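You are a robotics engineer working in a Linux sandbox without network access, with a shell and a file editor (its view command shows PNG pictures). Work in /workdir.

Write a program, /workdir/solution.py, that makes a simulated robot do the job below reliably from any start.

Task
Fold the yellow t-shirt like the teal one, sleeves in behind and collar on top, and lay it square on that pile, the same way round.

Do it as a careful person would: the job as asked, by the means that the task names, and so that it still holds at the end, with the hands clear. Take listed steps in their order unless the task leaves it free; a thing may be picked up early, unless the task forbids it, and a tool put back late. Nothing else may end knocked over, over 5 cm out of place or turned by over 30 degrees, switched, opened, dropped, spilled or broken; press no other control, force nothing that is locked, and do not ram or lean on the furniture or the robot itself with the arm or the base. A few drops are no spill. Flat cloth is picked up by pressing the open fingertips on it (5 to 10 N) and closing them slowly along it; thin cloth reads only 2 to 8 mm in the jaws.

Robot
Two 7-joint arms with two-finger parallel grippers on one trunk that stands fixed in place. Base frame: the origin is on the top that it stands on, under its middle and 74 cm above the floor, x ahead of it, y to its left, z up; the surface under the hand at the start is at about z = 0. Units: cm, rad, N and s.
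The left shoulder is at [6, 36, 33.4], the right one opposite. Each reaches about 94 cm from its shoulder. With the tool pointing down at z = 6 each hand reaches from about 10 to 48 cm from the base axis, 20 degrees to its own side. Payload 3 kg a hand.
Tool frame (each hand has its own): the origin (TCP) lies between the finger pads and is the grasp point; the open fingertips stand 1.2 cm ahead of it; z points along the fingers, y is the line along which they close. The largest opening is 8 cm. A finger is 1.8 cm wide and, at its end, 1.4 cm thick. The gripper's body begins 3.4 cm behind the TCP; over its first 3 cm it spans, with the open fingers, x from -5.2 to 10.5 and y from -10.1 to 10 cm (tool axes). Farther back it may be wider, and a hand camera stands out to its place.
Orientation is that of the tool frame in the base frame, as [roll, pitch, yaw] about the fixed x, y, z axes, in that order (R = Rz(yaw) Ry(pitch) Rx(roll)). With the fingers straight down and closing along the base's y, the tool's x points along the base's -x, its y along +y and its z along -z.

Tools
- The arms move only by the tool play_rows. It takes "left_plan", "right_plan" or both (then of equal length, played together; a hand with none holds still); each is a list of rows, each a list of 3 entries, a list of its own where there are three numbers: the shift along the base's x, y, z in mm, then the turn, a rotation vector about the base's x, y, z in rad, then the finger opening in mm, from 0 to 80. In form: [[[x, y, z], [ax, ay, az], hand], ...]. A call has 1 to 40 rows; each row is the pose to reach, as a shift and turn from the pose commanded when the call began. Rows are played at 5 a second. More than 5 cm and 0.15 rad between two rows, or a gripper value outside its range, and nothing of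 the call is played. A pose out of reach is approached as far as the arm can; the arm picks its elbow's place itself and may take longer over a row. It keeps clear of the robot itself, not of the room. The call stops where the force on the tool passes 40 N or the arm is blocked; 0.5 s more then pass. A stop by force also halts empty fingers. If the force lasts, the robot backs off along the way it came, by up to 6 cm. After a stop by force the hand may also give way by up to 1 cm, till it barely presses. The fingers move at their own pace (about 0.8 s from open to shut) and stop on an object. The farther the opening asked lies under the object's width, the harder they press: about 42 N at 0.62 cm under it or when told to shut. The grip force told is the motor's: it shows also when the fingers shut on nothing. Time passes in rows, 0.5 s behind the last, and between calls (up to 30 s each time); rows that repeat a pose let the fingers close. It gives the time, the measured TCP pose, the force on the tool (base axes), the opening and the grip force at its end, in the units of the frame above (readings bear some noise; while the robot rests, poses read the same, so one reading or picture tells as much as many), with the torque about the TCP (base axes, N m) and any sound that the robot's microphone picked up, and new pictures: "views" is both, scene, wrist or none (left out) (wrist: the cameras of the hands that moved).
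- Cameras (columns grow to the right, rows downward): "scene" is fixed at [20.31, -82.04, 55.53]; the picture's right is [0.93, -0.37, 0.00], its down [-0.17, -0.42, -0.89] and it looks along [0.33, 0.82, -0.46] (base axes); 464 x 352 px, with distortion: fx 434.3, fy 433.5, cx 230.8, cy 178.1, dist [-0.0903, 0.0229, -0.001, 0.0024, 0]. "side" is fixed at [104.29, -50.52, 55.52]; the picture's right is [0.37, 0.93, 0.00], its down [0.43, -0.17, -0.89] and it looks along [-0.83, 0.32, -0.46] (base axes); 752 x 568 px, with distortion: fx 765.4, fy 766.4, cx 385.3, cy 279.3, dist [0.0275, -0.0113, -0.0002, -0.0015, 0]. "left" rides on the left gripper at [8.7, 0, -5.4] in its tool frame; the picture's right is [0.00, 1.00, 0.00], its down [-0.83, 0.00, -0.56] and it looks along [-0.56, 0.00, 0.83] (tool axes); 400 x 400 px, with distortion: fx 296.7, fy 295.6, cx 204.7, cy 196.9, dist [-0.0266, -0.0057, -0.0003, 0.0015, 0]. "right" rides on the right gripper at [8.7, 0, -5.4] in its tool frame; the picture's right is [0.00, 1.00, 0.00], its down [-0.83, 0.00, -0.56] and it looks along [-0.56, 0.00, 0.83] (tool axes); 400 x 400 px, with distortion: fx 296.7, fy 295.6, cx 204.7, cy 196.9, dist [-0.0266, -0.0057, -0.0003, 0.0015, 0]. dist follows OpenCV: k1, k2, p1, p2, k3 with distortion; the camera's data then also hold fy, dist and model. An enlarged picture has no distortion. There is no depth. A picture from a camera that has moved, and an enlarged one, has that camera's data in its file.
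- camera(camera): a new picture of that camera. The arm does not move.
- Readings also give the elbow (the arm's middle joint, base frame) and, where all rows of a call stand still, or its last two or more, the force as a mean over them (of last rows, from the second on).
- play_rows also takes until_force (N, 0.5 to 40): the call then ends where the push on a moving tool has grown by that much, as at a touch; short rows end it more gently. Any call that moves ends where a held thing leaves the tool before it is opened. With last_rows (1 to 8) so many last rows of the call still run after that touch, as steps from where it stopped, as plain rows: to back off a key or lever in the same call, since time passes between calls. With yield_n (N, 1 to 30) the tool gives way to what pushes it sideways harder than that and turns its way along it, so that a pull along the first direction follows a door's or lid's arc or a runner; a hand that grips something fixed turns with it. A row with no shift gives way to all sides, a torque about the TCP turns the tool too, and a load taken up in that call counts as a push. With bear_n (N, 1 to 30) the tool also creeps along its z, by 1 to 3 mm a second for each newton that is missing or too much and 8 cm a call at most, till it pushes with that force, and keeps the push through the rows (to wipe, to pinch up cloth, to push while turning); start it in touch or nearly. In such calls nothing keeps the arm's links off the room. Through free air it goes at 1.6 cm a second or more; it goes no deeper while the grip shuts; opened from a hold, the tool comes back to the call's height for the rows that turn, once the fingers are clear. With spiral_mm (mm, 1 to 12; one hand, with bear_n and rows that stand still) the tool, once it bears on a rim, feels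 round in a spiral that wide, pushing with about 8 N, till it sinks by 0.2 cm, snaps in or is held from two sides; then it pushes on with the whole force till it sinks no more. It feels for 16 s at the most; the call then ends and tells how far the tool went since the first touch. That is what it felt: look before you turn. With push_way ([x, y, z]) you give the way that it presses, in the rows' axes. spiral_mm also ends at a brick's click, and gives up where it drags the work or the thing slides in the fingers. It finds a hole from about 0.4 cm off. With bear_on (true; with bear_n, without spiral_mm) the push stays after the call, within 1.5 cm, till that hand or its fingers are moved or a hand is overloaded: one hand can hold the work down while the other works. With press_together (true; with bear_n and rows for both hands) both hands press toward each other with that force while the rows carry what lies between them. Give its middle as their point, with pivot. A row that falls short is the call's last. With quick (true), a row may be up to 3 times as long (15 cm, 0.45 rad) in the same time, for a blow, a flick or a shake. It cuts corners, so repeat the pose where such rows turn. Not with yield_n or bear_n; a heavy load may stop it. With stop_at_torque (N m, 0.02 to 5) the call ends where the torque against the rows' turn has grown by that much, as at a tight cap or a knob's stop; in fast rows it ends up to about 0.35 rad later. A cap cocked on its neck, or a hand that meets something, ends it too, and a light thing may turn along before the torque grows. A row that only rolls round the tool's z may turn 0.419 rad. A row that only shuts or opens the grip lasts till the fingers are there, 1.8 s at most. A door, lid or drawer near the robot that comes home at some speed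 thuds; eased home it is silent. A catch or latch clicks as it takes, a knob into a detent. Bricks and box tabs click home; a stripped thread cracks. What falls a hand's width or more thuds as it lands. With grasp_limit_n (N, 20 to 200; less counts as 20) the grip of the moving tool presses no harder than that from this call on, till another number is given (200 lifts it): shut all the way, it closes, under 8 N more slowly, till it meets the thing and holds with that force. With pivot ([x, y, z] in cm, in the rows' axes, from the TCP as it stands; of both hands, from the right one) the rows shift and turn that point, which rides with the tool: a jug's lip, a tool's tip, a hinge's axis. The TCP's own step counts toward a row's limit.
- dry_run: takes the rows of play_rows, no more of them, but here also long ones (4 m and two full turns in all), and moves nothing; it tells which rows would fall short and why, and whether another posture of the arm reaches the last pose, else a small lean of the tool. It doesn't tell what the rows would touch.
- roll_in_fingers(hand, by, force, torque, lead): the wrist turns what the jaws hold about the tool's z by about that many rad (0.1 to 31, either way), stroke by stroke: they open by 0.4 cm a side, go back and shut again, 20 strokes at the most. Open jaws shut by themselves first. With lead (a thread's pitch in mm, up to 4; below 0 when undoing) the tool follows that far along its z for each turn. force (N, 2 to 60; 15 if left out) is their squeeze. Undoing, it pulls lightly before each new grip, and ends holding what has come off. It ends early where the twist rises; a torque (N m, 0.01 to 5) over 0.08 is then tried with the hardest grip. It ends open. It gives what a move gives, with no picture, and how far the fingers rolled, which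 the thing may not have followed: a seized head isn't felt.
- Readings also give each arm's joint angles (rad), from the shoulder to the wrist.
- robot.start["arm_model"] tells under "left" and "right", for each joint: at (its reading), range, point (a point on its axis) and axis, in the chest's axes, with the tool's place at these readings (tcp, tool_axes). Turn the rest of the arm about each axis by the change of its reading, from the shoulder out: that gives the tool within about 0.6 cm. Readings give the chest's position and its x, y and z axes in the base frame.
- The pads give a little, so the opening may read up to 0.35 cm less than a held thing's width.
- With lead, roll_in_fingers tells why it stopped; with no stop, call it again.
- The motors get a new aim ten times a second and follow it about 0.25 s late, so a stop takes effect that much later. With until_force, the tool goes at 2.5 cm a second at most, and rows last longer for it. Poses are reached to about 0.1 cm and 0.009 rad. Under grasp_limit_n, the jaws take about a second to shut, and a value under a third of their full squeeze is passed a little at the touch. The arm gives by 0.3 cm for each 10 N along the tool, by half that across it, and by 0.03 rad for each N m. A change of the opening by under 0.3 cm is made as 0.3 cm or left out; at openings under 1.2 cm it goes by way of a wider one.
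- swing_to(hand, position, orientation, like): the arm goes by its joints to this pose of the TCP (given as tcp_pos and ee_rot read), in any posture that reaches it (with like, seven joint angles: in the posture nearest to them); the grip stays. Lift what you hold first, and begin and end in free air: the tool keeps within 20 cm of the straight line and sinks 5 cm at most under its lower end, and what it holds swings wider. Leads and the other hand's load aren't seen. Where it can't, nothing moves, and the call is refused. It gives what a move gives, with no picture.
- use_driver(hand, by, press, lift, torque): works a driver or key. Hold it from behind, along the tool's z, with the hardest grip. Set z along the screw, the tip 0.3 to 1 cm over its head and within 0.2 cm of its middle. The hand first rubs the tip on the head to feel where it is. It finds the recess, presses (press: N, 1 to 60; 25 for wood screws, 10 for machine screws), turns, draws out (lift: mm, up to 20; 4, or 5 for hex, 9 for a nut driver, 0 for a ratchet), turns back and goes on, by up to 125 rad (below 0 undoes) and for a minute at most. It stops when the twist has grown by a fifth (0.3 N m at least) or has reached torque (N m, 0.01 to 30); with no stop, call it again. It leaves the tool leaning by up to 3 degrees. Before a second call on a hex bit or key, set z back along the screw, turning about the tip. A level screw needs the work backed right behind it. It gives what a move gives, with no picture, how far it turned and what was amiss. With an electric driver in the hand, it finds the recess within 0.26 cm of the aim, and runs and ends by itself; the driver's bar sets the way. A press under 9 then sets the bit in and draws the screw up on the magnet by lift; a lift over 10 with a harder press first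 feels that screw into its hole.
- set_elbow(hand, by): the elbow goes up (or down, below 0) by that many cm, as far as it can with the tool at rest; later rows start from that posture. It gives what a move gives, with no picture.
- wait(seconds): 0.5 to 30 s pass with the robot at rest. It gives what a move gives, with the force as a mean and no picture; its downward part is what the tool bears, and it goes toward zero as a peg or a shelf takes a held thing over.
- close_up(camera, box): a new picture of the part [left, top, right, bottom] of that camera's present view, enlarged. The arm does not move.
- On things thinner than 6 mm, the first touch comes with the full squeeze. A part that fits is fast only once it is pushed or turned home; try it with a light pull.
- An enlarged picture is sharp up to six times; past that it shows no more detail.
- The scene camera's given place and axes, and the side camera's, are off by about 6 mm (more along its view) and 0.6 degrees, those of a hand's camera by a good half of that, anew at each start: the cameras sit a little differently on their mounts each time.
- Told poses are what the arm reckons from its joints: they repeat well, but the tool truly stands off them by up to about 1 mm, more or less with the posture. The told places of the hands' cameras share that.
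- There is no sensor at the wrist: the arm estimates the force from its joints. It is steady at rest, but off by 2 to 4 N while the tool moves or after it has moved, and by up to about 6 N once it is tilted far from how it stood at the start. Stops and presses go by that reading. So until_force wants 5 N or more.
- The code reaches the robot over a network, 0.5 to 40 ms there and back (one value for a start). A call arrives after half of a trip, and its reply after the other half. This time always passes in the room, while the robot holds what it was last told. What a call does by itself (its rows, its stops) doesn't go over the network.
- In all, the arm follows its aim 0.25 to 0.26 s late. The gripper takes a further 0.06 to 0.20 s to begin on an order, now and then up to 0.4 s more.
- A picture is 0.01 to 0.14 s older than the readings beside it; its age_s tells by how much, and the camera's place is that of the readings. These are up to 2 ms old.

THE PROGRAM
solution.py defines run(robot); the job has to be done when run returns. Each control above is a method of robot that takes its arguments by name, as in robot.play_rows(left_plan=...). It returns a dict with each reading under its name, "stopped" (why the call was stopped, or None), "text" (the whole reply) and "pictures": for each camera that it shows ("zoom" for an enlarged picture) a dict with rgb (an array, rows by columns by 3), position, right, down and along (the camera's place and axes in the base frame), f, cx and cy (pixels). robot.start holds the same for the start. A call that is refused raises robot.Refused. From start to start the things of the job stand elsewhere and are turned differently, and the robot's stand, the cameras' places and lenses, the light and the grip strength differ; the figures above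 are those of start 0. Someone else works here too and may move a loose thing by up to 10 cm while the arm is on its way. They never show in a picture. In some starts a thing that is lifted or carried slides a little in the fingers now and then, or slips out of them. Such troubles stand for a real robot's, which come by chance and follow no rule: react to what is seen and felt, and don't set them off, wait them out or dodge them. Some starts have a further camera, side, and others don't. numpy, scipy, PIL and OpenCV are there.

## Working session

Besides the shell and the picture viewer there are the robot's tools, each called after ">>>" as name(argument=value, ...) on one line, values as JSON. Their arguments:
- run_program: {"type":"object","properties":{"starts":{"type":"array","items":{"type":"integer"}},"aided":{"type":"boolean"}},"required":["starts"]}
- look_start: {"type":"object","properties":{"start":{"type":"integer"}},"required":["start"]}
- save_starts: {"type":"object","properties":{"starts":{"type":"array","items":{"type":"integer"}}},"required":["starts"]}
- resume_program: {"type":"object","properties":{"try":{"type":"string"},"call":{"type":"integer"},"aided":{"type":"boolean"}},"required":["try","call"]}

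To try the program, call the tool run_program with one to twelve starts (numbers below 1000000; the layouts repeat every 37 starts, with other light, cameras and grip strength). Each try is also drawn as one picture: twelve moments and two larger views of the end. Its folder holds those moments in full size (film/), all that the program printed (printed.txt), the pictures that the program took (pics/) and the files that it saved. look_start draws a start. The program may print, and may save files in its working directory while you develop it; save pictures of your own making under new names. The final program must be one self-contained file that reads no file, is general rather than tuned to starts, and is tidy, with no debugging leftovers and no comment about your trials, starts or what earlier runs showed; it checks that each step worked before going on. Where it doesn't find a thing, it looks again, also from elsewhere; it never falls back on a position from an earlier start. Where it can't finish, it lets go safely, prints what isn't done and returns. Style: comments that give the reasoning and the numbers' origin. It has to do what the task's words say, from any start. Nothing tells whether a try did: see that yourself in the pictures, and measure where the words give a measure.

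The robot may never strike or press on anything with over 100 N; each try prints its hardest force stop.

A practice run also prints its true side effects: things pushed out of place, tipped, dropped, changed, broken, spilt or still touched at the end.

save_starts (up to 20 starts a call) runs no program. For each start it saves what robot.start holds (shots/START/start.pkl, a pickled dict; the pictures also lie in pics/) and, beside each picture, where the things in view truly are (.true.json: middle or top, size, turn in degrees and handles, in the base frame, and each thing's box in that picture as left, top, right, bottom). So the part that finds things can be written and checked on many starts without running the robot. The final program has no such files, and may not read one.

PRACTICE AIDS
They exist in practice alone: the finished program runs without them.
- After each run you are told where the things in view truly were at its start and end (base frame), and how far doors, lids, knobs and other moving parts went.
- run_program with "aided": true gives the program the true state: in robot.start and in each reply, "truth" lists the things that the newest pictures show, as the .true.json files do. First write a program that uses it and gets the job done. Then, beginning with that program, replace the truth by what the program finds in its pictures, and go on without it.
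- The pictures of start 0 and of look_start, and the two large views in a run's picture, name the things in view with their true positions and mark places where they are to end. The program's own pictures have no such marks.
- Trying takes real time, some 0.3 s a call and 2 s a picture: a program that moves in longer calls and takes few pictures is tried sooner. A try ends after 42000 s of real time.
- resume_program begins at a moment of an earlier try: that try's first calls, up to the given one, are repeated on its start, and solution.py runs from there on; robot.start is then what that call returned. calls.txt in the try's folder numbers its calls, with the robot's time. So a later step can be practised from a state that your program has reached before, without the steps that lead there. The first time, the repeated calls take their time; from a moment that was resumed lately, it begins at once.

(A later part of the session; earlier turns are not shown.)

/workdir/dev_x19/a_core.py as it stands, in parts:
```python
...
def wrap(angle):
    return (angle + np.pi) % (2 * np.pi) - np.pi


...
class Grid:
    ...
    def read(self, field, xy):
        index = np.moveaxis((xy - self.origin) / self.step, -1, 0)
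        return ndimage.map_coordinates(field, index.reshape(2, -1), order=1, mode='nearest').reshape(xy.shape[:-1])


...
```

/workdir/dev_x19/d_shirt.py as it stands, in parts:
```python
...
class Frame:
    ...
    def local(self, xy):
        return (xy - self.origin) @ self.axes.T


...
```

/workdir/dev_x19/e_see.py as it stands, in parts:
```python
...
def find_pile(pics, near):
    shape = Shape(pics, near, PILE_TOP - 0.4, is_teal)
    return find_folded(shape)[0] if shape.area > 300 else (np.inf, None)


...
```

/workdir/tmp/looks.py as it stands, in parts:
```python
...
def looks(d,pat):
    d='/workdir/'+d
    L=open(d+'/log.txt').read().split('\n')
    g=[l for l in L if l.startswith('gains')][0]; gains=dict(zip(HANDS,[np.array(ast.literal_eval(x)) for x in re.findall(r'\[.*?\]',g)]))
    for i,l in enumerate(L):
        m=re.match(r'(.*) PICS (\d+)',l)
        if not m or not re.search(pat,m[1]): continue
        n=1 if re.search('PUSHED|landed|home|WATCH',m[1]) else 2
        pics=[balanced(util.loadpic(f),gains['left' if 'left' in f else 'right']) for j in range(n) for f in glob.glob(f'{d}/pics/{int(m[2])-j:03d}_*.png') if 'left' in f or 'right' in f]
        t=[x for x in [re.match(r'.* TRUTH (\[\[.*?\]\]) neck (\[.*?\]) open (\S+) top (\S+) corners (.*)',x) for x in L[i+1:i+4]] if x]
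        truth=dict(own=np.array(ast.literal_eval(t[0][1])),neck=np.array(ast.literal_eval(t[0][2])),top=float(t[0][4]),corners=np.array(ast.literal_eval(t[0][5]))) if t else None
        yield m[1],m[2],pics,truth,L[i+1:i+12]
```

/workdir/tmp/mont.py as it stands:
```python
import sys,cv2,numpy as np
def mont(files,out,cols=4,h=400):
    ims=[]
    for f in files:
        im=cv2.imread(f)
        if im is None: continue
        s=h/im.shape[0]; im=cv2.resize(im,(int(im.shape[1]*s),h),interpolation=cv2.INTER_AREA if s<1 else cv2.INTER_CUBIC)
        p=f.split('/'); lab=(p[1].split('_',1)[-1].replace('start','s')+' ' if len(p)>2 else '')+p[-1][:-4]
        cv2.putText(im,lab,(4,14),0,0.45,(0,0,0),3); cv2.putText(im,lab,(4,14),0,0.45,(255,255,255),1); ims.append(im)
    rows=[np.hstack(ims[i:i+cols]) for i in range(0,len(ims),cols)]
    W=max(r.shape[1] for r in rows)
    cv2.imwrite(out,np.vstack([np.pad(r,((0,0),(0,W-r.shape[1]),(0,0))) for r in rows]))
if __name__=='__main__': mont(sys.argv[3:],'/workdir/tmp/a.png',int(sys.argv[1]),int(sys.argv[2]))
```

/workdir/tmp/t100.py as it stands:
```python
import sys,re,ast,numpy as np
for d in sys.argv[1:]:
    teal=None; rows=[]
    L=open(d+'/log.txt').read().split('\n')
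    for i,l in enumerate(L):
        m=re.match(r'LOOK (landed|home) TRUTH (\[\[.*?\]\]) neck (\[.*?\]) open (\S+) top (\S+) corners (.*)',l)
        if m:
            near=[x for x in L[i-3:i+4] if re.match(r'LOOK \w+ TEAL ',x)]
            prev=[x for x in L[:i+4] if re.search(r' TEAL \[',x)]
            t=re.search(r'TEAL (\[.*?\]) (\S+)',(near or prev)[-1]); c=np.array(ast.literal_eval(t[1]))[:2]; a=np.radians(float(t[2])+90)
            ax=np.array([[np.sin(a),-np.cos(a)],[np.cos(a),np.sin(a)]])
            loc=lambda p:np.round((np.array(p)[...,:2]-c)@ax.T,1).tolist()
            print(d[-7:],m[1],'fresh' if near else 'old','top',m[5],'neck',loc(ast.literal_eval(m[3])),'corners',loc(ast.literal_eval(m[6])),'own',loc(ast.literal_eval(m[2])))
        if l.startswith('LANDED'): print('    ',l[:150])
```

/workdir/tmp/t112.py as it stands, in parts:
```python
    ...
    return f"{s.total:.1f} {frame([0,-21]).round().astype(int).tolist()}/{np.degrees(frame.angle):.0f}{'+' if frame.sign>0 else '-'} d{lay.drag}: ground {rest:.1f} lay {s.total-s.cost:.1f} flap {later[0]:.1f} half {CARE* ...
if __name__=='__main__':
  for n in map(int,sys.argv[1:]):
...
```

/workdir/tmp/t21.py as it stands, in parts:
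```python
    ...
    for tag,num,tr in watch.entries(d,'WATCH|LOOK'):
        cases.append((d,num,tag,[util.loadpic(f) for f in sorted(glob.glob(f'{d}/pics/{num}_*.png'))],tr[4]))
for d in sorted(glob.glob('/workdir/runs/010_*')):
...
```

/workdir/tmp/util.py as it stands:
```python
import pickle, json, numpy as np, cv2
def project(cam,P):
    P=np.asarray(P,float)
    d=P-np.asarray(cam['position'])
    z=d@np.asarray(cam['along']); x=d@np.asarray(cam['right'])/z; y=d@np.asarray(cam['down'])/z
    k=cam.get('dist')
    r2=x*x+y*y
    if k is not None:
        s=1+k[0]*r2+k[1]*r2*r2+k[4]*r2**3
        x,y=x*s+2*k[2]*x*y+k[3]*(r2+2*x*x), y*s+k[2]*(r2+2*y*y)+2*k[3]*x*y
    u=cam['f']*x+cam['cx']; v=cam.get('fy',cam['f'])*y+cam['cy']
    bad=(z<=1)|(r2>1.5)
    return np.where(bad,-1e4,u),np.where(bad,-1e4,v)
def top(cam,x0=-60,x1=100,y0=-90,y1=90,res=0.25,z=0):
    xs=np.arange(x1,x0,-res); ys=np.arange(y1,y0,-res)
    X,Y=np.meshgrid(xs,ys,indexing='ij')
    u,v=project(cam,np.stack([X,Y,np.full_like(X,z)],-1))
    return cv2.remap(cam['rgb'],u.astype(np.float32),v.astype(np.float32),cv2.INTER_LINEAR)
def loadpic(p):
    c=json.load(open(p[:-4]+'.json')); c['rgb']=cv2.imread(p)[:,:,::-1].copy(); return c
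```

View /workdir/tmp/a.png

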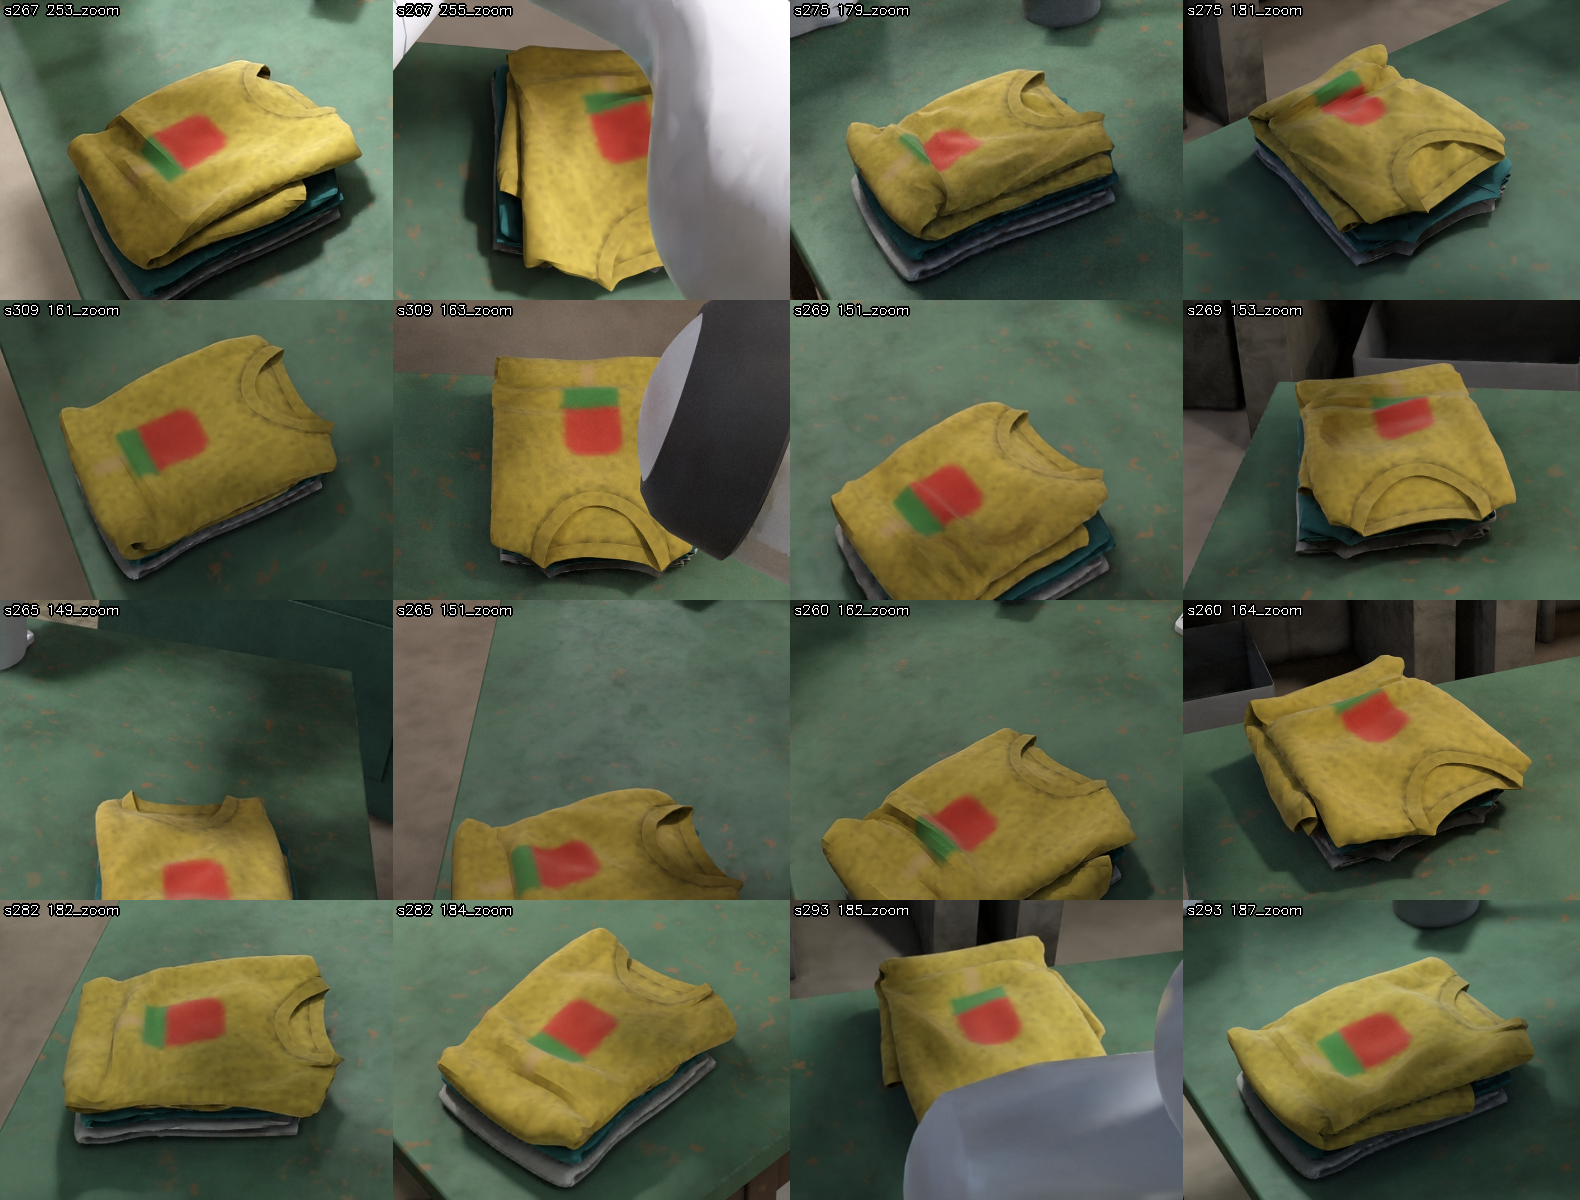

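```bash
cd /workdir && python tmp/mont.py 4 300 $(for n in 225 229 234 239 250 242 222 223; do ls runs/030_start$n/pics/*zoom*png | tail -2; done); python tmp/t100.py runs/030_start{225,229,234,239,250,242,222,223,227} | grep -v ' home ' | uniq | cut -c1-210
```

```text
tart225 landed fresh top 7.9 neck [2.9, 10.3] corners [[9.0, -10.6], [8.6, 10.6], [-7.8, 9.1], [-6.2, -10.6]] own [[-2.3, 8.2], [5.0, 7.0], [-3.5, 3.5], [6.3, 3.8]]
     LANDED own [[-8.09, -10.44], [9.22, 11.48]] whole [[-8.44, -10.96], [9.4, 11.49]] off 1.36 size [17.31, 21.93] jut 1.26
     LANDED own [[-8.11, -10.48], [9.62, 11.65]] whole [[-8.37, -10.78], [9.12, 11.85]] off 1.34 size [17.73, 22.12] jut 1.28
tart229 landed fresh top 7.9 neck [-0.5, 11.1] corners [[9.5, -9.8], [8.1, 12.2], [-10.0, 7.9], [-5.8, -11.7]] own [[-3.6, 6.6], [6.0, 7.6], [-4.0, 5.2], [5.1, 4.9]]
     LANDED own [[-10.74, -11.62], [10.04, 13.46]] whole [[-10.1, -11.66], [9.86, 12.59]] off 2.01 size [20.78, 25.09] jut 1.21
     LANDED own [[-10.16, -11.6], [10.31, 13.47]] whole [[-10.49, -11.76], [9.53, 12.57]] off 2.02 size [20.46, 25.07] jut 0.6
tart234 landed fresh top 7.9 neck [1.4, 11.1] corners [[9.3, -9.9], [7.8, 11.9], [-8.5, 8.9], [-7.6, -10.5]] own [[-3.2, 6.2], [3.2, 7.7], [-6.2, 2.1], [-2.5, 2.0]]
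     LANDED own [[-11.03, -11.77], [7.96, 10.94]] whole [[-10.31, -11.62], [8.28, 11.28]] off 1.58 size [18.99, 22.71] jut 0.53
     LANDED own [[-10.55, -11.85], [8.66, 11.85]] whole [[-10.92, -12.26], [8.18, 11.01]] off 1.1 size [19.21, 23.7] jut 0.68
tart239 landed fresh top 7.5 neck [-0.4, 9.7] corners [[8.8, -11.1], [7.2, 10.6], [-10.5, 6.8], [-7.6, -11.6]] own [[-5.2, 6.6], [4.6, 5.9], [-6.2, 1.5], [3.8, 3.3]]
     LANDED own [[-10.86, -11.92], [9.23, 11.43]] whole [[-10.17, -11.71], [9.44, 11.57]] off 1.41 size [20.09, 23.35] jut 0.92
     LANDED own [[-10.55, -12.64], [9.45, 11.86]] whole [[-9.81, -12.03], [9.79, 11.14]] off 1.19 size [20.0, 24.5] jut 0.74
tart250 landed fresh top 7.5 neck [-0.8, 10.3] corners [[8.1, -10.4], [8.6, 9.2], [-8.8, 10.2], [-9.2, -11.1]] own [[-3.8, 6.1], [4.1, 6.7], [-6.2, 3.6], [5.2, 2.9]]
     LANDED own [[-10.22, -12.97], [8.59, 10.65]] whole [[-9.87, -12.15], [8.89, 10.99]] off 1.52 size [18.8, 23.62] jut 0.53
     LANDED own [[-10.43, -12.84], [8.74, 10.64]] whole [[-10.13, -12.2], [9.07, 10.98]] off 1.39 size [19.17, 23.48] jut 0.89
tart242 landed fresh top 8.0 neck [-0.2, 10.3] corners [[8.0, -11.0], [7.0, 10.3], [-9.6, 7.9], [-7.6, -11.6]] own [[-2.7, 5.2], [2.9, 5.0], [-5.0, 0.2], [4.6, 3.9]]
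     LANDED own [[-10.23, -12.11], [8.23, 12.6]] whole [[-9.88, -11.82], [8.51, 11.94]] off 1.22 size [18.46, 24.7] jut 1.53
tart222 landed fresh top 8.1 neck [-1.9, 8.1] corners [[9.0, -11.1], [5.3, 9.7], [-11.3, 4.5], [-6.4, -14.3]] own [[-7.0, 4.2], [4.2, 4.5], [-7.7, 0.2], [3.1, 2.7]]
     LANDED own [[-11.85, -15.04], [8.55, 10.43]] whole [[-11.14, -14.11], [8.71, 10.89]] off 3.59 size [20.4, 25.47] jut 0.98
tart223 landed fresh top 7.6 neck [-0.1, 9.1] corners [[8.7, -10.1], [8.7, 9.5], [-10.6, 7.5], [-7.1, -10.7]] own [[-6.5, 8.9], [3.5, 10.3], [-4.3, 3.9], [4.4, 3.8]]
     LANDED own [[-11.38, -10.66], [9.85, 10.05]] whole [[-10.66, -11.07], [9.68, 10.47]] off 1.93 size [21.22, 20.71] jut 1.08
tart223 landed fresh top 8.1 neck [0.4, 8.3] corners [[6.1, -11.7], [9.7, 6.5], [-9.0, 9.6], [-8.7, -9.9]] own [[-8.1, 9.9], [3.6, 6.6], [-6.0, 2.8], [5.8, -0.6]]
     LANDED own [[-8.66, -13.05], [10.54, 10.09]] whole [[-9.01, -12.18], [10.0, 10.49]] off 1.6 size [19.21, 23.14] jut 1.18
     LANDED own [[-9.41, -13.76], [10.58, 10.76]] whole [[-8.76, -12.76], [10.65, 11.1]] off 2.31 size [19.99, 24.52] jut 1.15
     LANDED own [[-8.85, -13.5], [10.84, 10.58]] whole [[-8.98, -12.65], [10.4, 10.93]] off 2.05 size [19.69, 24.07] jut 1.4
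tart227 landed fresh top 8.6 neck [-3.0, 9.3] corners [[8.2, -11.5], [3.4, 9.5], [-11.6, 4.8], [-7.9, -11.4]] own [[-5.8, 3.9], [5.9, 5.2], [-6.0, -3.7], [3.2, 4.6]]
     LANDED own [[-11.86, -12.97], [8.03, 10.28]] whole [[-11.11, -12.13], [8.74, 10.67]] off 2.41 size [19.89, 23.25] jut 1.43
```

View /workdir/tmp/a.png

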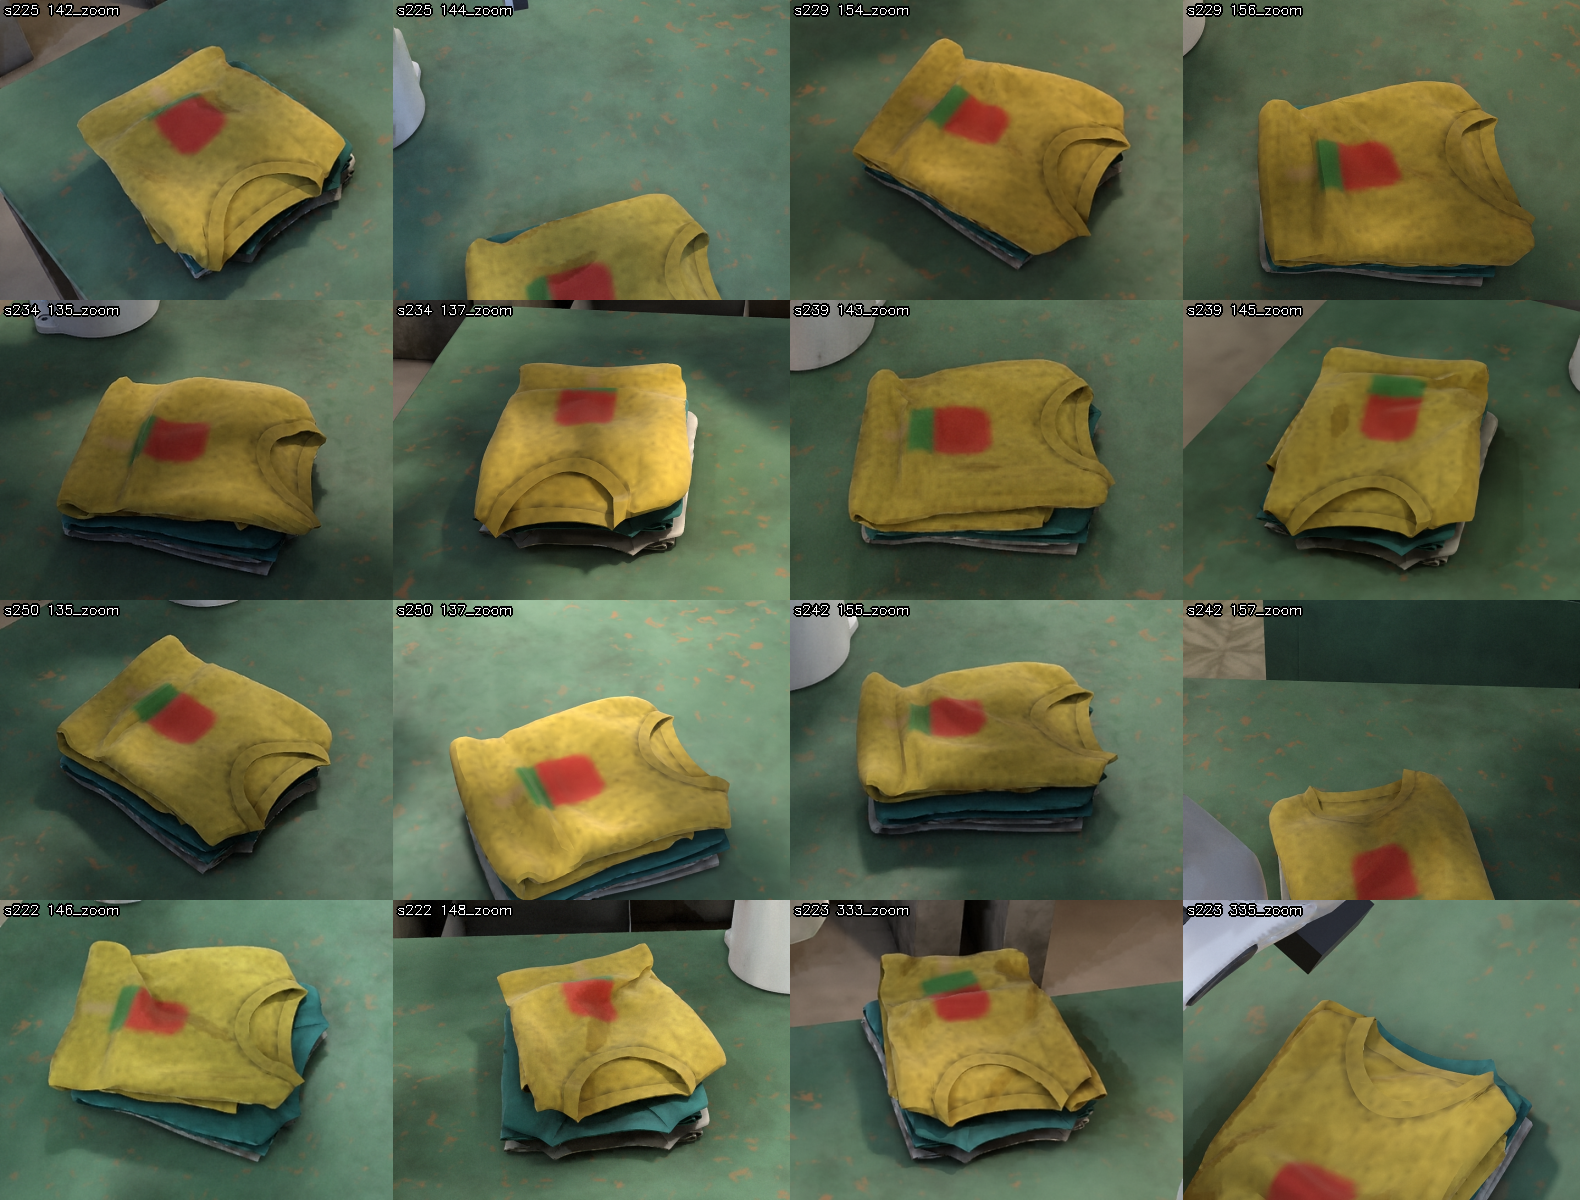

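```bash
cd /workdir && HALF=36 python tmp/watch.py 'LOOK open' 6 270 runs/031_start{272,261,264,265}
```

```text
(no output)
```

View /workdir/tmp/a.png

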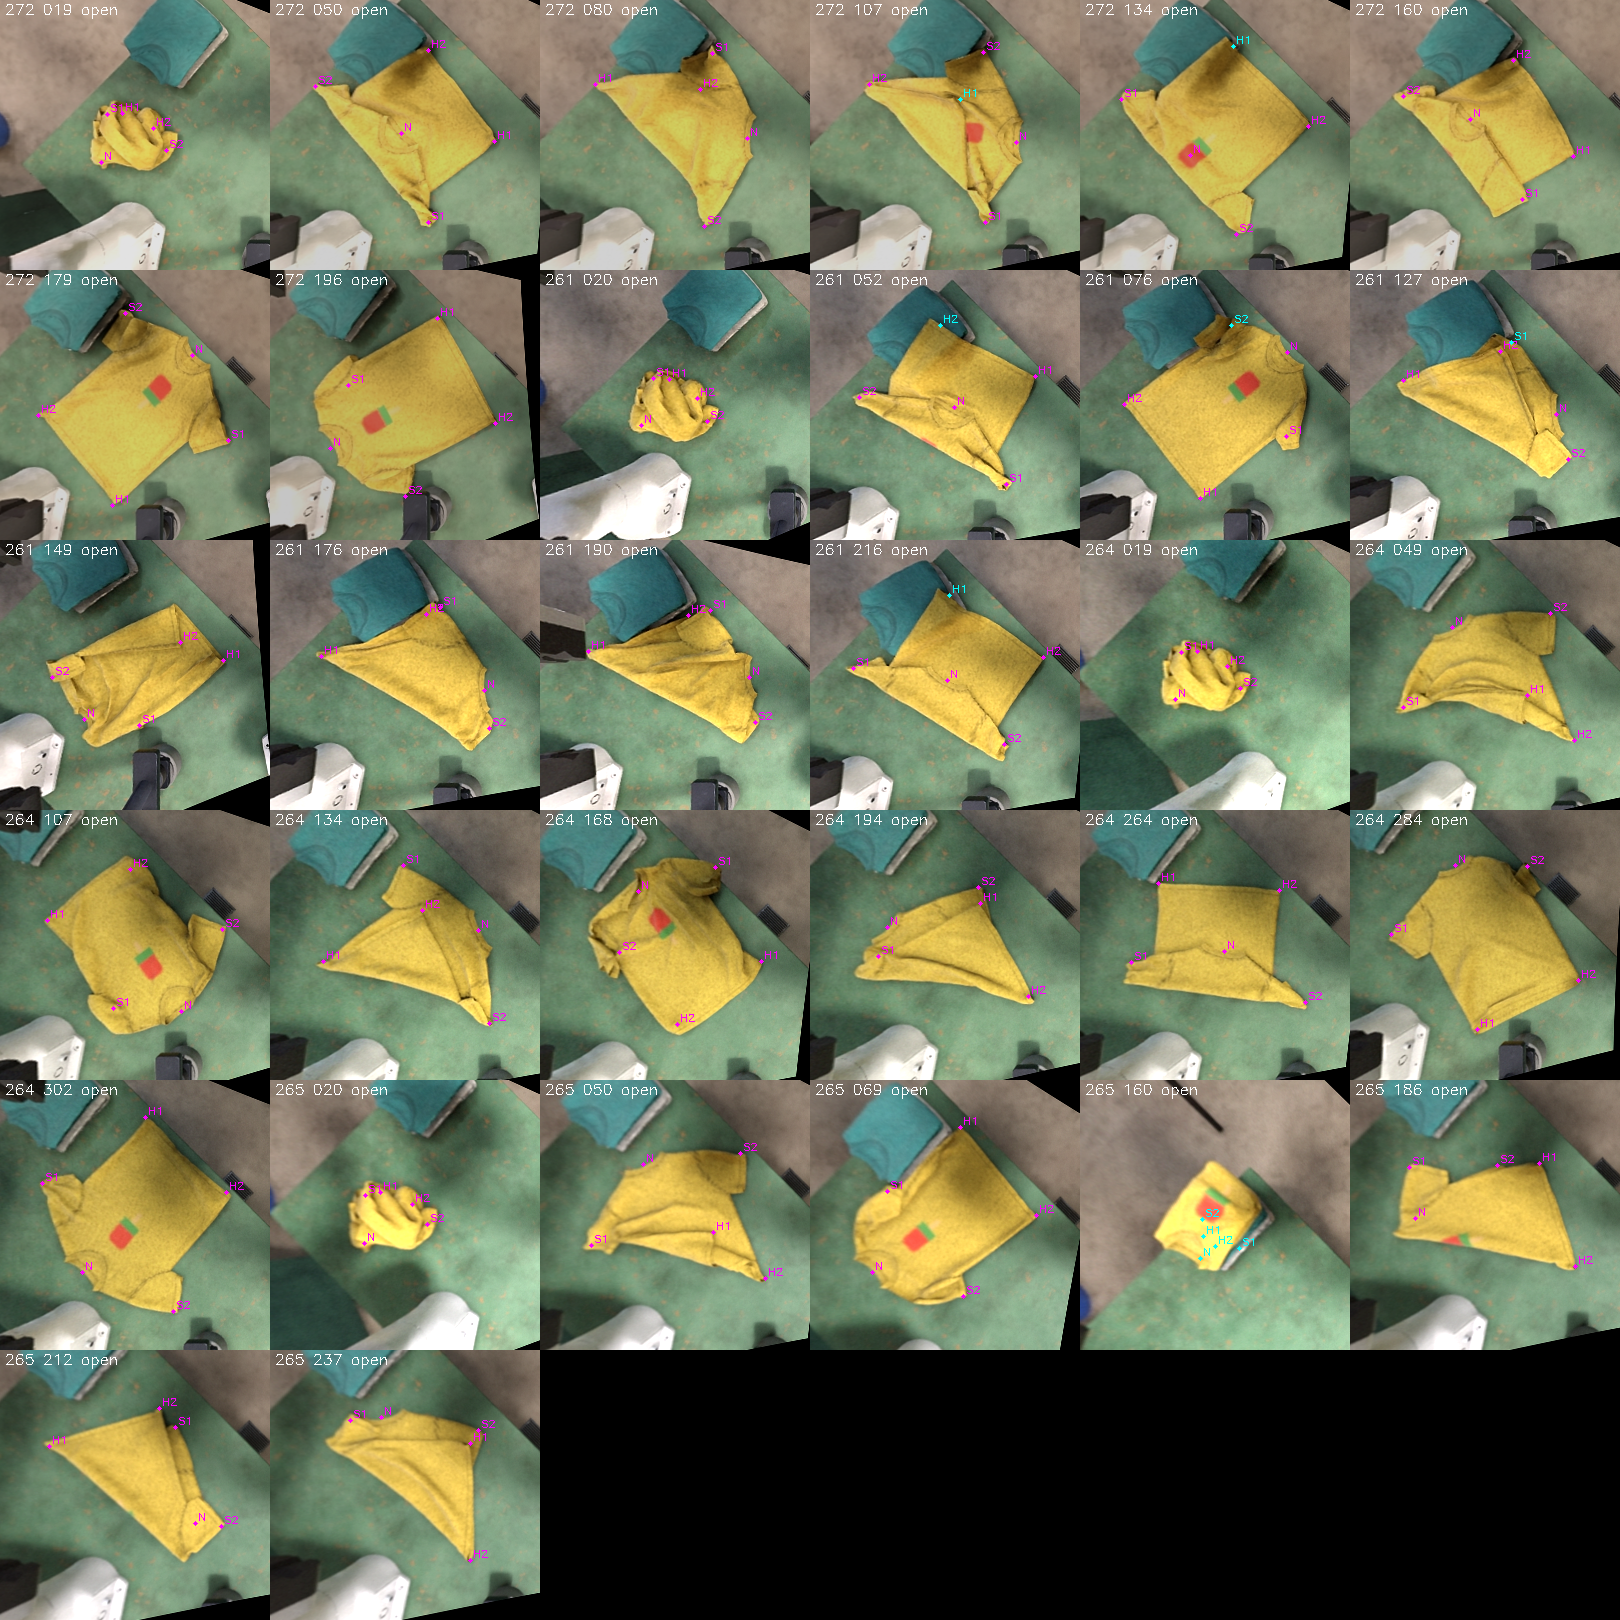

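```bash
cd /workdir && HALF=27 python tmp/watch.py 'LOOK (strip|packet|landed)' 6 270 runs/031_start{267,275,309,269,265,260,282,293,280}
```

```text
(no output)
```

View /workdir/tmp/a.png

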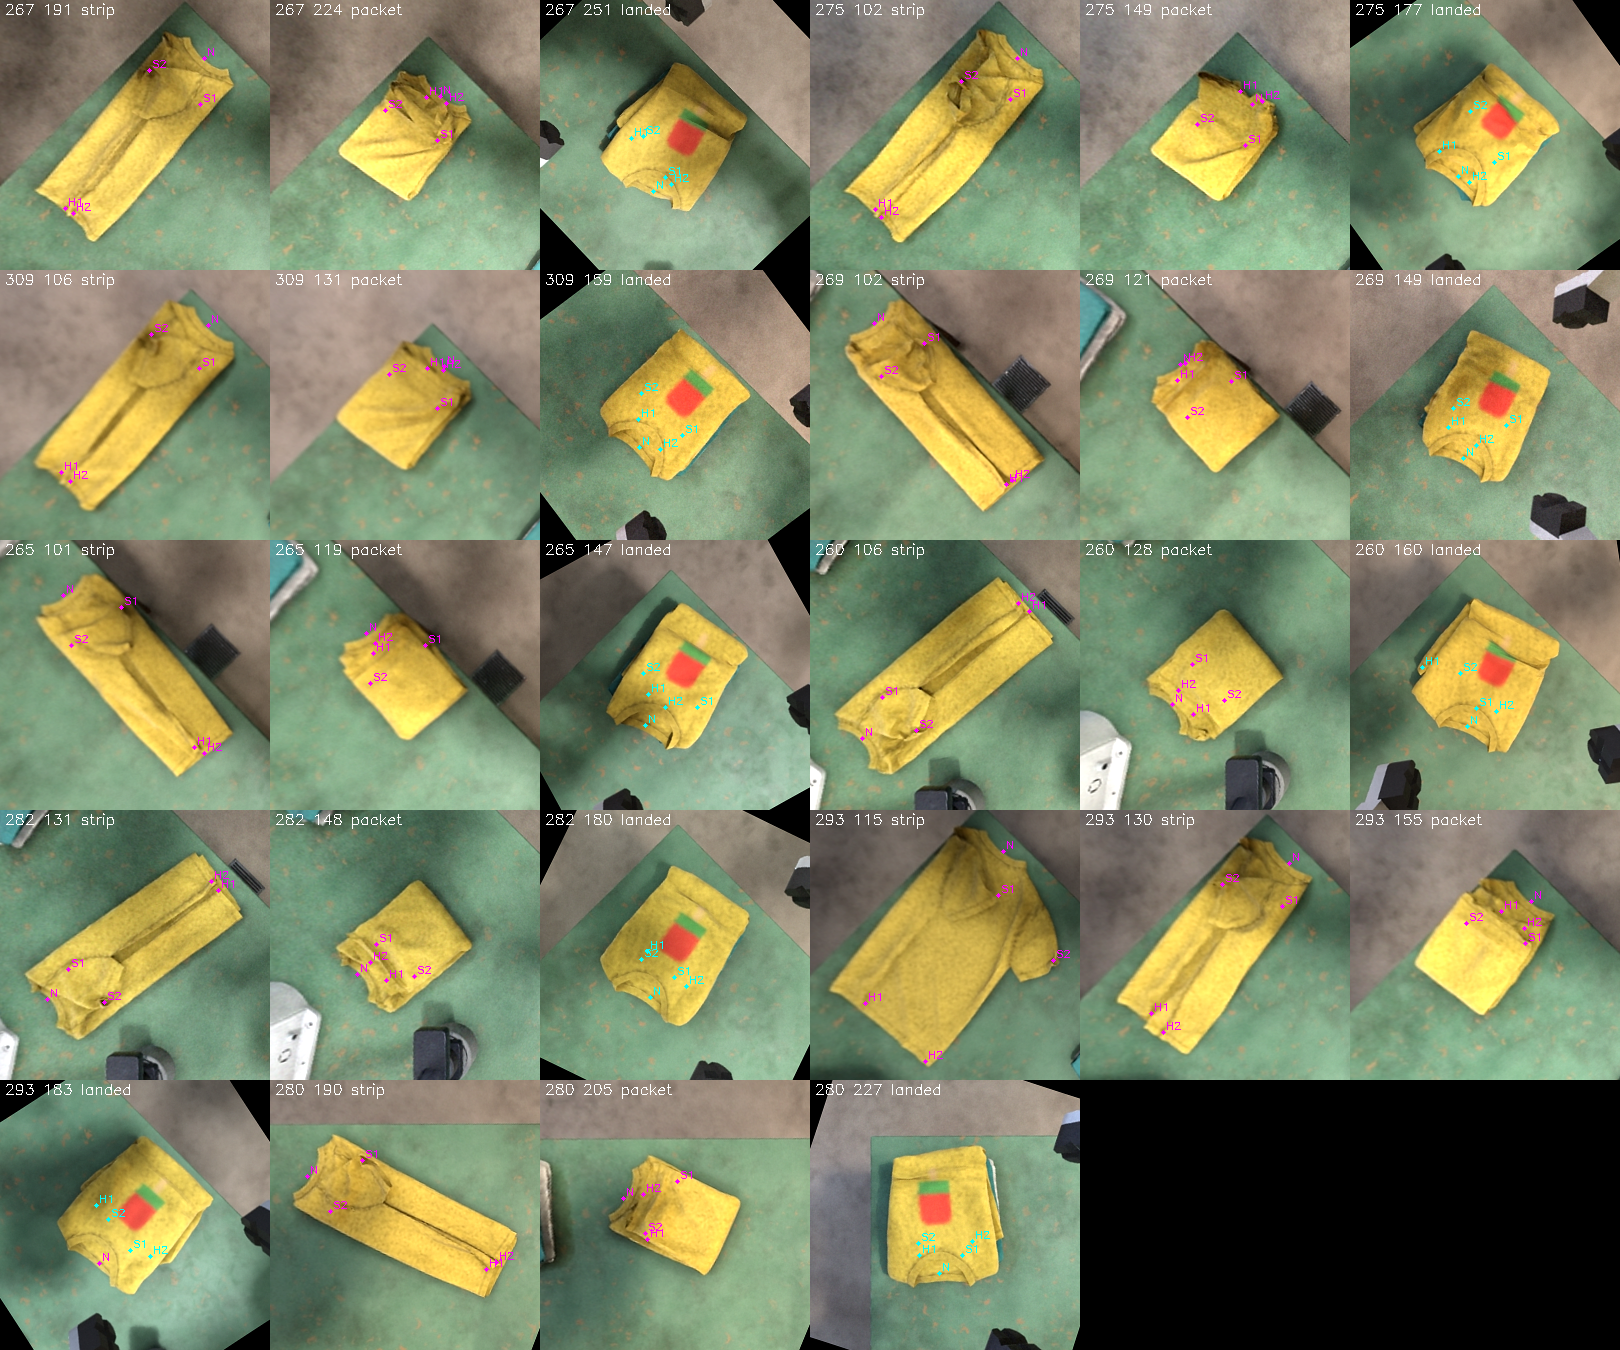

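```bash
cd /workdir && cat tmp/t100.py; cat tmp/base.py | head -40; cat tmp/util.py | head -30; grep -n -E 'TEAL|  pile|TRANSFER|^packet|LOOK.*PICS' runs/031_start267/log.txt | tail -24 | cut -c1-250
```

```text
import sys,re,ast,numpy as np
for d in sys.argv[1:]:
    teal=None; rows=[]
    L=open(d+'/log.txt').read().split('\n')
    for i,l in enumerate(L):
        m=re.match(r'LOOK (landed|home) TRUTH (\[\[.*?\]\]) neck (\[.*?\]) open (\S+) top (\S+) corners (.*)',l)
        if m:
            near=[x for x in L[i-3:i+4] if re.match(r'LOOK \w+ TEAL ',x)]
            prev=[x for x in L[:i+4] if re.search(r' TEAL \[',x)]
            t=re.search(r'TEAL (\[.*?\]) (\S+)',(near or prev)[-1]); c=np.array(ast.literal_eval(t[1]))[:2]; a=np.radians(float(t[2])+90)
            ax=np.array([[np.sin(a),-np.cos(a)],[np.cos(a),np.sin(a)]])
            loc=lambda p:np.round((np.array(p)[...,:2]-c)@ax.T,1).tolist()
            print(d[-7:],m[1],'fresh' if near else 'old','top',m[5],'neck',loc(ast.literal_eval(m[3])),'corners',loc(ast.literal_eval(m[6])),'own',loc(ast.literal_eval(m[2])))
        if l.startswith('LANDED'): print('    ',l[:150])
import sys,pickle,numpy as np
sys.path.insert(0,'/workdir/tmp')
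src=''.join(open(f'/workdir/dev/{f}.py').read() for f in ('a_core','b_arms','c_plan','d_shirt','e_see','f_moves','g_job'))
class L_:
    def __call__(s,*a): pass
LOG=L_()
exec(src)
LAY=pickle.load(open('/workdir/tmp/layouts.pkl','rb')); LAY[25].update(ways=LAY[26]['ways'],edges=LAY[26]['edges'])
def room_of(n,by=(0,0)):
    l=LAY[n]; e=l['edges'].copy()
    if n==21: e[2]=5
    elif l['pile'][1]<0: e[1]=120-e[3]
    else: e[2]=120-e[0]
    f=Frame(l['pile'][:2],l['collar'])
    return Room(l['ways'],e,Frame(f(by),f.angle))
import pickle, json, numpy as np, cv2
def project(cam,P):
    P=np.asarray(P,float)
    d=P-np.asarray(cam['position'])
    z=d@np.asarray(cam['along']); x=d@np.asarray(cam['right'])/z; y=d@np.asarray(cam['down'])/z
    k=cam.get('dist')
    r2=x*x+y*y
    if k is not None:
        s=1+k[0]*r2+k[1]*r2*r2+k[4]*r2**3
        x,y=x*s+2*k[2]*x*y+k[3]*(r2+2*x*x), y*s+k[2]*(r2+2*y*y)+2*k[3]*x*y
    u=cam['f']*x+cam['cx']; v=cam.get('fy',cam['f'])*y+cam['cy']
    bad=(z<=1)|(r2>1.5)
    return np.where(bad,-1e4,u),np.where(bad,-1e4,v)
def top(cam,x0=-60,x1=100,y0=-90,y1=90,res=0.25,z=0):
    xs=np.arange(x1,x0,-res); ys=np.arange(y1,y0,-res)
    X,Y=np.meshgrid(xs,ys,indexing='ij')
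    u,v=project(cam,np.stack([X,Y,np.full_like(X,z)],-1))
    return cv2.remap(cam['rgb'],u.astype(np.float32),v.astype(np.float32),cv2.INTER_LINEAR)
def loadpic(p):
    c=json.load(open(p[:-4]+'.json')); c['rgb']=cv2.imread(p)[:,:,::-1].copy(); return c
327:   pile inf None
344:LOOK packet PICS 224
346:   pile inf None
348:packet size [16.86, 21.31] sides [8.3, 8.1, 8.1, 8.2, 8.2, 8.1] [-8.3, -8.1, -8.1, -7.9, -8.3, -8.6] ends [9.5, 10.7, 10.1, 9.5, 9.7, 10.6, 9.4] [-10.6, -10.5, -10.5, -10.6, -10.3, -10.1, -9.7]
357:   pile 0.1 ([-0.5, -0.7], np.float64(-2.7))
360:PUSHED TEAL [35.9, 0.2, 3.1] 49.0
361:PUSHED TEALW [35.6, 0.1, 1.0] 49.0
364:LOOK packet PICS 237
366:   pile 0.11 ([0.8, 0.1], np.float64(0.4))
368:packet size [16.92, 21.37] sides [8.3, 8.2, 8.1, 8.3, 8.3, 8.1] [-8.4, -8.2, -8.1, -8.1, -8.3, -8.7] ends [9.4, 10.7, 9.8, 9.4, 9.6, 10.5, 9.5] [-10.6, -10.7, -10.6, -10.6, -10.4, -10.2, -9.8]
377:TRANSFER
384:LOOK landed PICS 251
386:LOOK landed TEAL [35.9, 0.2, 3.1] 49.0
387:LOOK landed TEALW [35.6, 0.1, 1.0] 49.0
389:packet size [20.78, 24.45] sides [7.9, 8.8, 9.8, 10.9, 9.2, 9.3] [-8.4, -8.5, -9.5, -9.9, -10.0, -9.7] ends [9.4, 9.0, 9.6, 11.0, 12.3, 11.9, 11.6] [-10.6, -10.9, -11.2, -11.5, -11.8, -12.3, -11.6]
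391:packet size [20.78, 24.45] sides [7.9, 8.8, 9.8, 10.9, 9.2, 9.3] [-8.4, -8.5, -9.5, -9.9, -10.0, -9.7] ends [9.4, 9.0, 9.6, 11.0, 12.3, 11.9, 11.6] [-10.6, -10.9, -11.2, -11.5, -11.8, -12.3, -11.6]
392:packet size [20.78, 24.45] sides [7.9, 8.8, 9.8, 10.9, 9.2, 9.3] [-8.4, -8.5, -9.5, -9.9, -10.0, -9.7] ends [9.4, 9.0, 9.6, 11.0, 12.3, 11.9, 11.6] [-10.6, -10.9, -11.2, -11.5, -11.8, -12.3, -11.6]
393:packet size [20.78, 24.45] sides [7.9, 8.8, 9.8, 10.9, 9.2, 9.3] [-8.4, -8.5, -9.5, -9.9, -10.0, -9.7] ends [9.4, 9.0, 9.6, 11.0, 12.3, 11.9, 11.6] [-10.6, -10.9, -11.2, -11.5, -11.8, -12.3, -11.6]
404:LOOK home PICS 263
406:LOOK home TEAL [47.0, 14.1, 3.1] 48.0
407:LOOK home TEALW [46.7, 14.0, 1.0] 49.0
409:packet size [20.17, 24.56] sides [8.2, 9.0, 9.7, 10.3, 9.7, 9.1] [-7.7, -9.4, -9.5, -9.7, -9.7, -9.5] ends [8.8, 8.5, 9.9, 10.3, 12.3, 11.8, 11.0] [-10.9, -11.0, -11.1, -11.1, -11.6, -12.3, -11.5]
410:packet size [20.17, 24.56] sides [8.2, 9.0, 9.7, 10.3, 9.7, 9.1] [-7.7, -9.4, -9.5, -9.7, -9.7, -9.5] ends [8.8, 8.5, 9.9, 10.3, 12.3, 11.8, 11.0] [-10.9, -11.0, -11.1, -11.1, -11.6, -12.3, -11.5]
413:packet size [20.17, 24.56] sides [8.2, 9.0, 9.7, 10.3, 9.7, 9.1] [-7.7, -9.4, -9.5, -9.7, -9.7, -9.5] ends [8.8, 8.5, 9.9, 10.3, 12.3, 11.8, 11.0] [-10.9, -11.0, -11.1, -11.1, -11.6, -12.3, -11.5]
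```

```bash
cd /workdir && cat > tmp/t120.py <<'E'
# pile before landing / landed packet, drawn in the true pile frame
import sys,re,ast,glob,numpy as np,cv2
sys.path.insert(0,'/workdir/tmp')
from base import *
import util
def draw(a,F,z,n=260,half=17):
    g=(np.arange(n)*2*half/n-half)
    P=F(np.dstack(np.meshgrid(g,-g)))
    u,v=project(a,np.dstack([P,np.full((n,n),z)])); im=cv2.remap(a['rgb'],u,v,cv2.INTER_CUBIC)
    ok=im.sum(-1)>0
    im=np.ascontiguousarray(np.clip(im*(190/np.percentile(im[ok],85)),0,255).astype(np.uint8))
    px=lambda p:tuple(np.round([(p[0]+half)*n/2/half,(half-p[1])*n/2/half]).astype(int))
    cv2.rectangle(im,px((-9.45,-11.45)),px((9.45,11.45)),(255,255,255),1); cv2.rectangle(im,px((-11.95,-13.95)),px((11.95,13.95)),(255,0,0),1)
    return im,px
def landings(d):
    L=open(d+'/log.txt').read().split('\n')
    for i,l in enumerate(L):
        m=re.match(r'LOOK landed PICS (\d+)',l)
        if m:
            t=re.search(r'TEAL (\[.*?\]) (\S+)',[x for x in L[:i+4] if re.search(r' TEAL \[',x)][-1])
            F=Frame(np.array(ast.literal_eval(t[1]))[:2],np.radians(float(t[2])+90))
            tr=re.match(r'.* TRUTH (\[\[.*?\]\]) neck (\[.*?\]) open (\S+) top (\S+) corners (.*)',L[i+1])
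            pushed=[x for x in L[:i] if x.startswith('PUSHED PICS')]
            yield F,m[1],pushed and pushed[-1].split()[-1],np.array(ast.literal_eval(tr[2])),np.array(ast.literal_eval(tr[5])),i,L
def pic(d,num): return util.loadpic([f for f in glob.glob(f'{d}/pics/{num}_*.png') if 'left' in f or 'right' in f][0])
if __name__=='__main__':
  ims=[]
  for d in sys.argv[1:]:
    for F,num,pnum,neck,corners,i,L in landings(d):
        s=''
        if pnum:
            a=pic(d,pnum); flaw,est=find_pile([a],F.origin); s='est %s %.1f'%(F.local(est.origin).round(1),np.degrees(wrap(4*(est.angle-F.angle))/4))
            im,px=draw(a,F,3.8); cv2.putText(im,d[-3:]+' '+s,(3,12),0,0.4,(255,255,255)); ims.append(im)
        else: ims.append(np.zeros((260,260,3),np.uint8))
        im,px=draw(pic(d,num),F,5.7)
        for p in [neck,*corners]: cv2.circle(im,px(F.local(p[:2])),2,(255,0,255),-1)
        cv2.putText(im,d[-3:],(3,12),0,0.4,(255,255,255)); ims.append(im); print(d,s,corners[:,2],neck[2])
  cols=6; ims+=[np.zeros_like(ims[0])]*(-len(ims)%cols)
  cv2.imwrite('/workdir/tmp/a.png',np.vstack([np.hstack(ims[i:i+cols]) for i in range(0,len(ims),cols)])[:,:,::-1])
E
python tmp/t120.py runs/031_start{267,275,309,269,265,260,282,293,280} runs/030_start{225,229,234,239,250,242,222,223}
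```

```text
runs/031_start267 est [-0.4 -0.2] -0.1 [5.8 4.4 2.9 6.2] 4.0
runs/031_start275 est [0.4 0.3] 1.1 [5.6 4.7 6.2 6.7] 4.7
runs/031_start309 est [ 0.5 -0.1] 1.4 [6.7 4.3 5.1 6. ] 4.3
runs/031_start269 est [ 0.4 -0.4] 0.7 [5.9 5.2 4.2 6.6] 4.3
runs/031_start265 est [-0.1 -0.1] 0.9 [4.7 5.9 4.6 7. ] 4.3
runs/031_start260 est [-0.  -0.2] 1.1 [5.3 4.1 4.8 5.9] 4.3
runs/031_start282 est [ 0.4 -0.1] 0.2 [6.6 4.2 5.8 6.1] 4.3
runs/031_start293 est [0.6 0. ] 1.0 [4.9 4.9 5.2 7. ] 3.4
runs/031_start280 est [ 0.1 -0.3] 2.7 [7.  3.1 4.8 5.4] 4.3
runs/030_start225 est [-0.4 -8.7] 2.6 [6.1 4.5 5.2 6.1] 4.3
runs/030_start229 est [0.5 0.2] 1.8 [6.6 5.6 4.2 5.9] 4.3
runs/030_start234 est [-0.   0.6] 0.9 [6.4 5.1 5.3 5.3] 4.3
runs/030_start239 est [ 0.  -0.4] 0.6 [5.8 5.4 4.1 6.6] 4.3
runs/030_start250 est [-0.  -0.1] 1.2 [5.  4.2 4.5 6.5] 4.3
runs/030_start242 est [-0.  -0.4] 1.4 [6.2 5.3 4.1 6.9] 4.3
runs/030_start222 est [-0.  -0.3] 0.8 [6.5 5.7 4.5 5.9] 4.3
runs/030_start223 est [0.1 0.3] 0.7 [6.3 4.2 4.  6.4] 5.0
runs/030_start223 est [-0.4 -0. ] 0.9 [8.1 5.1 5.  6.2] 4.3
```

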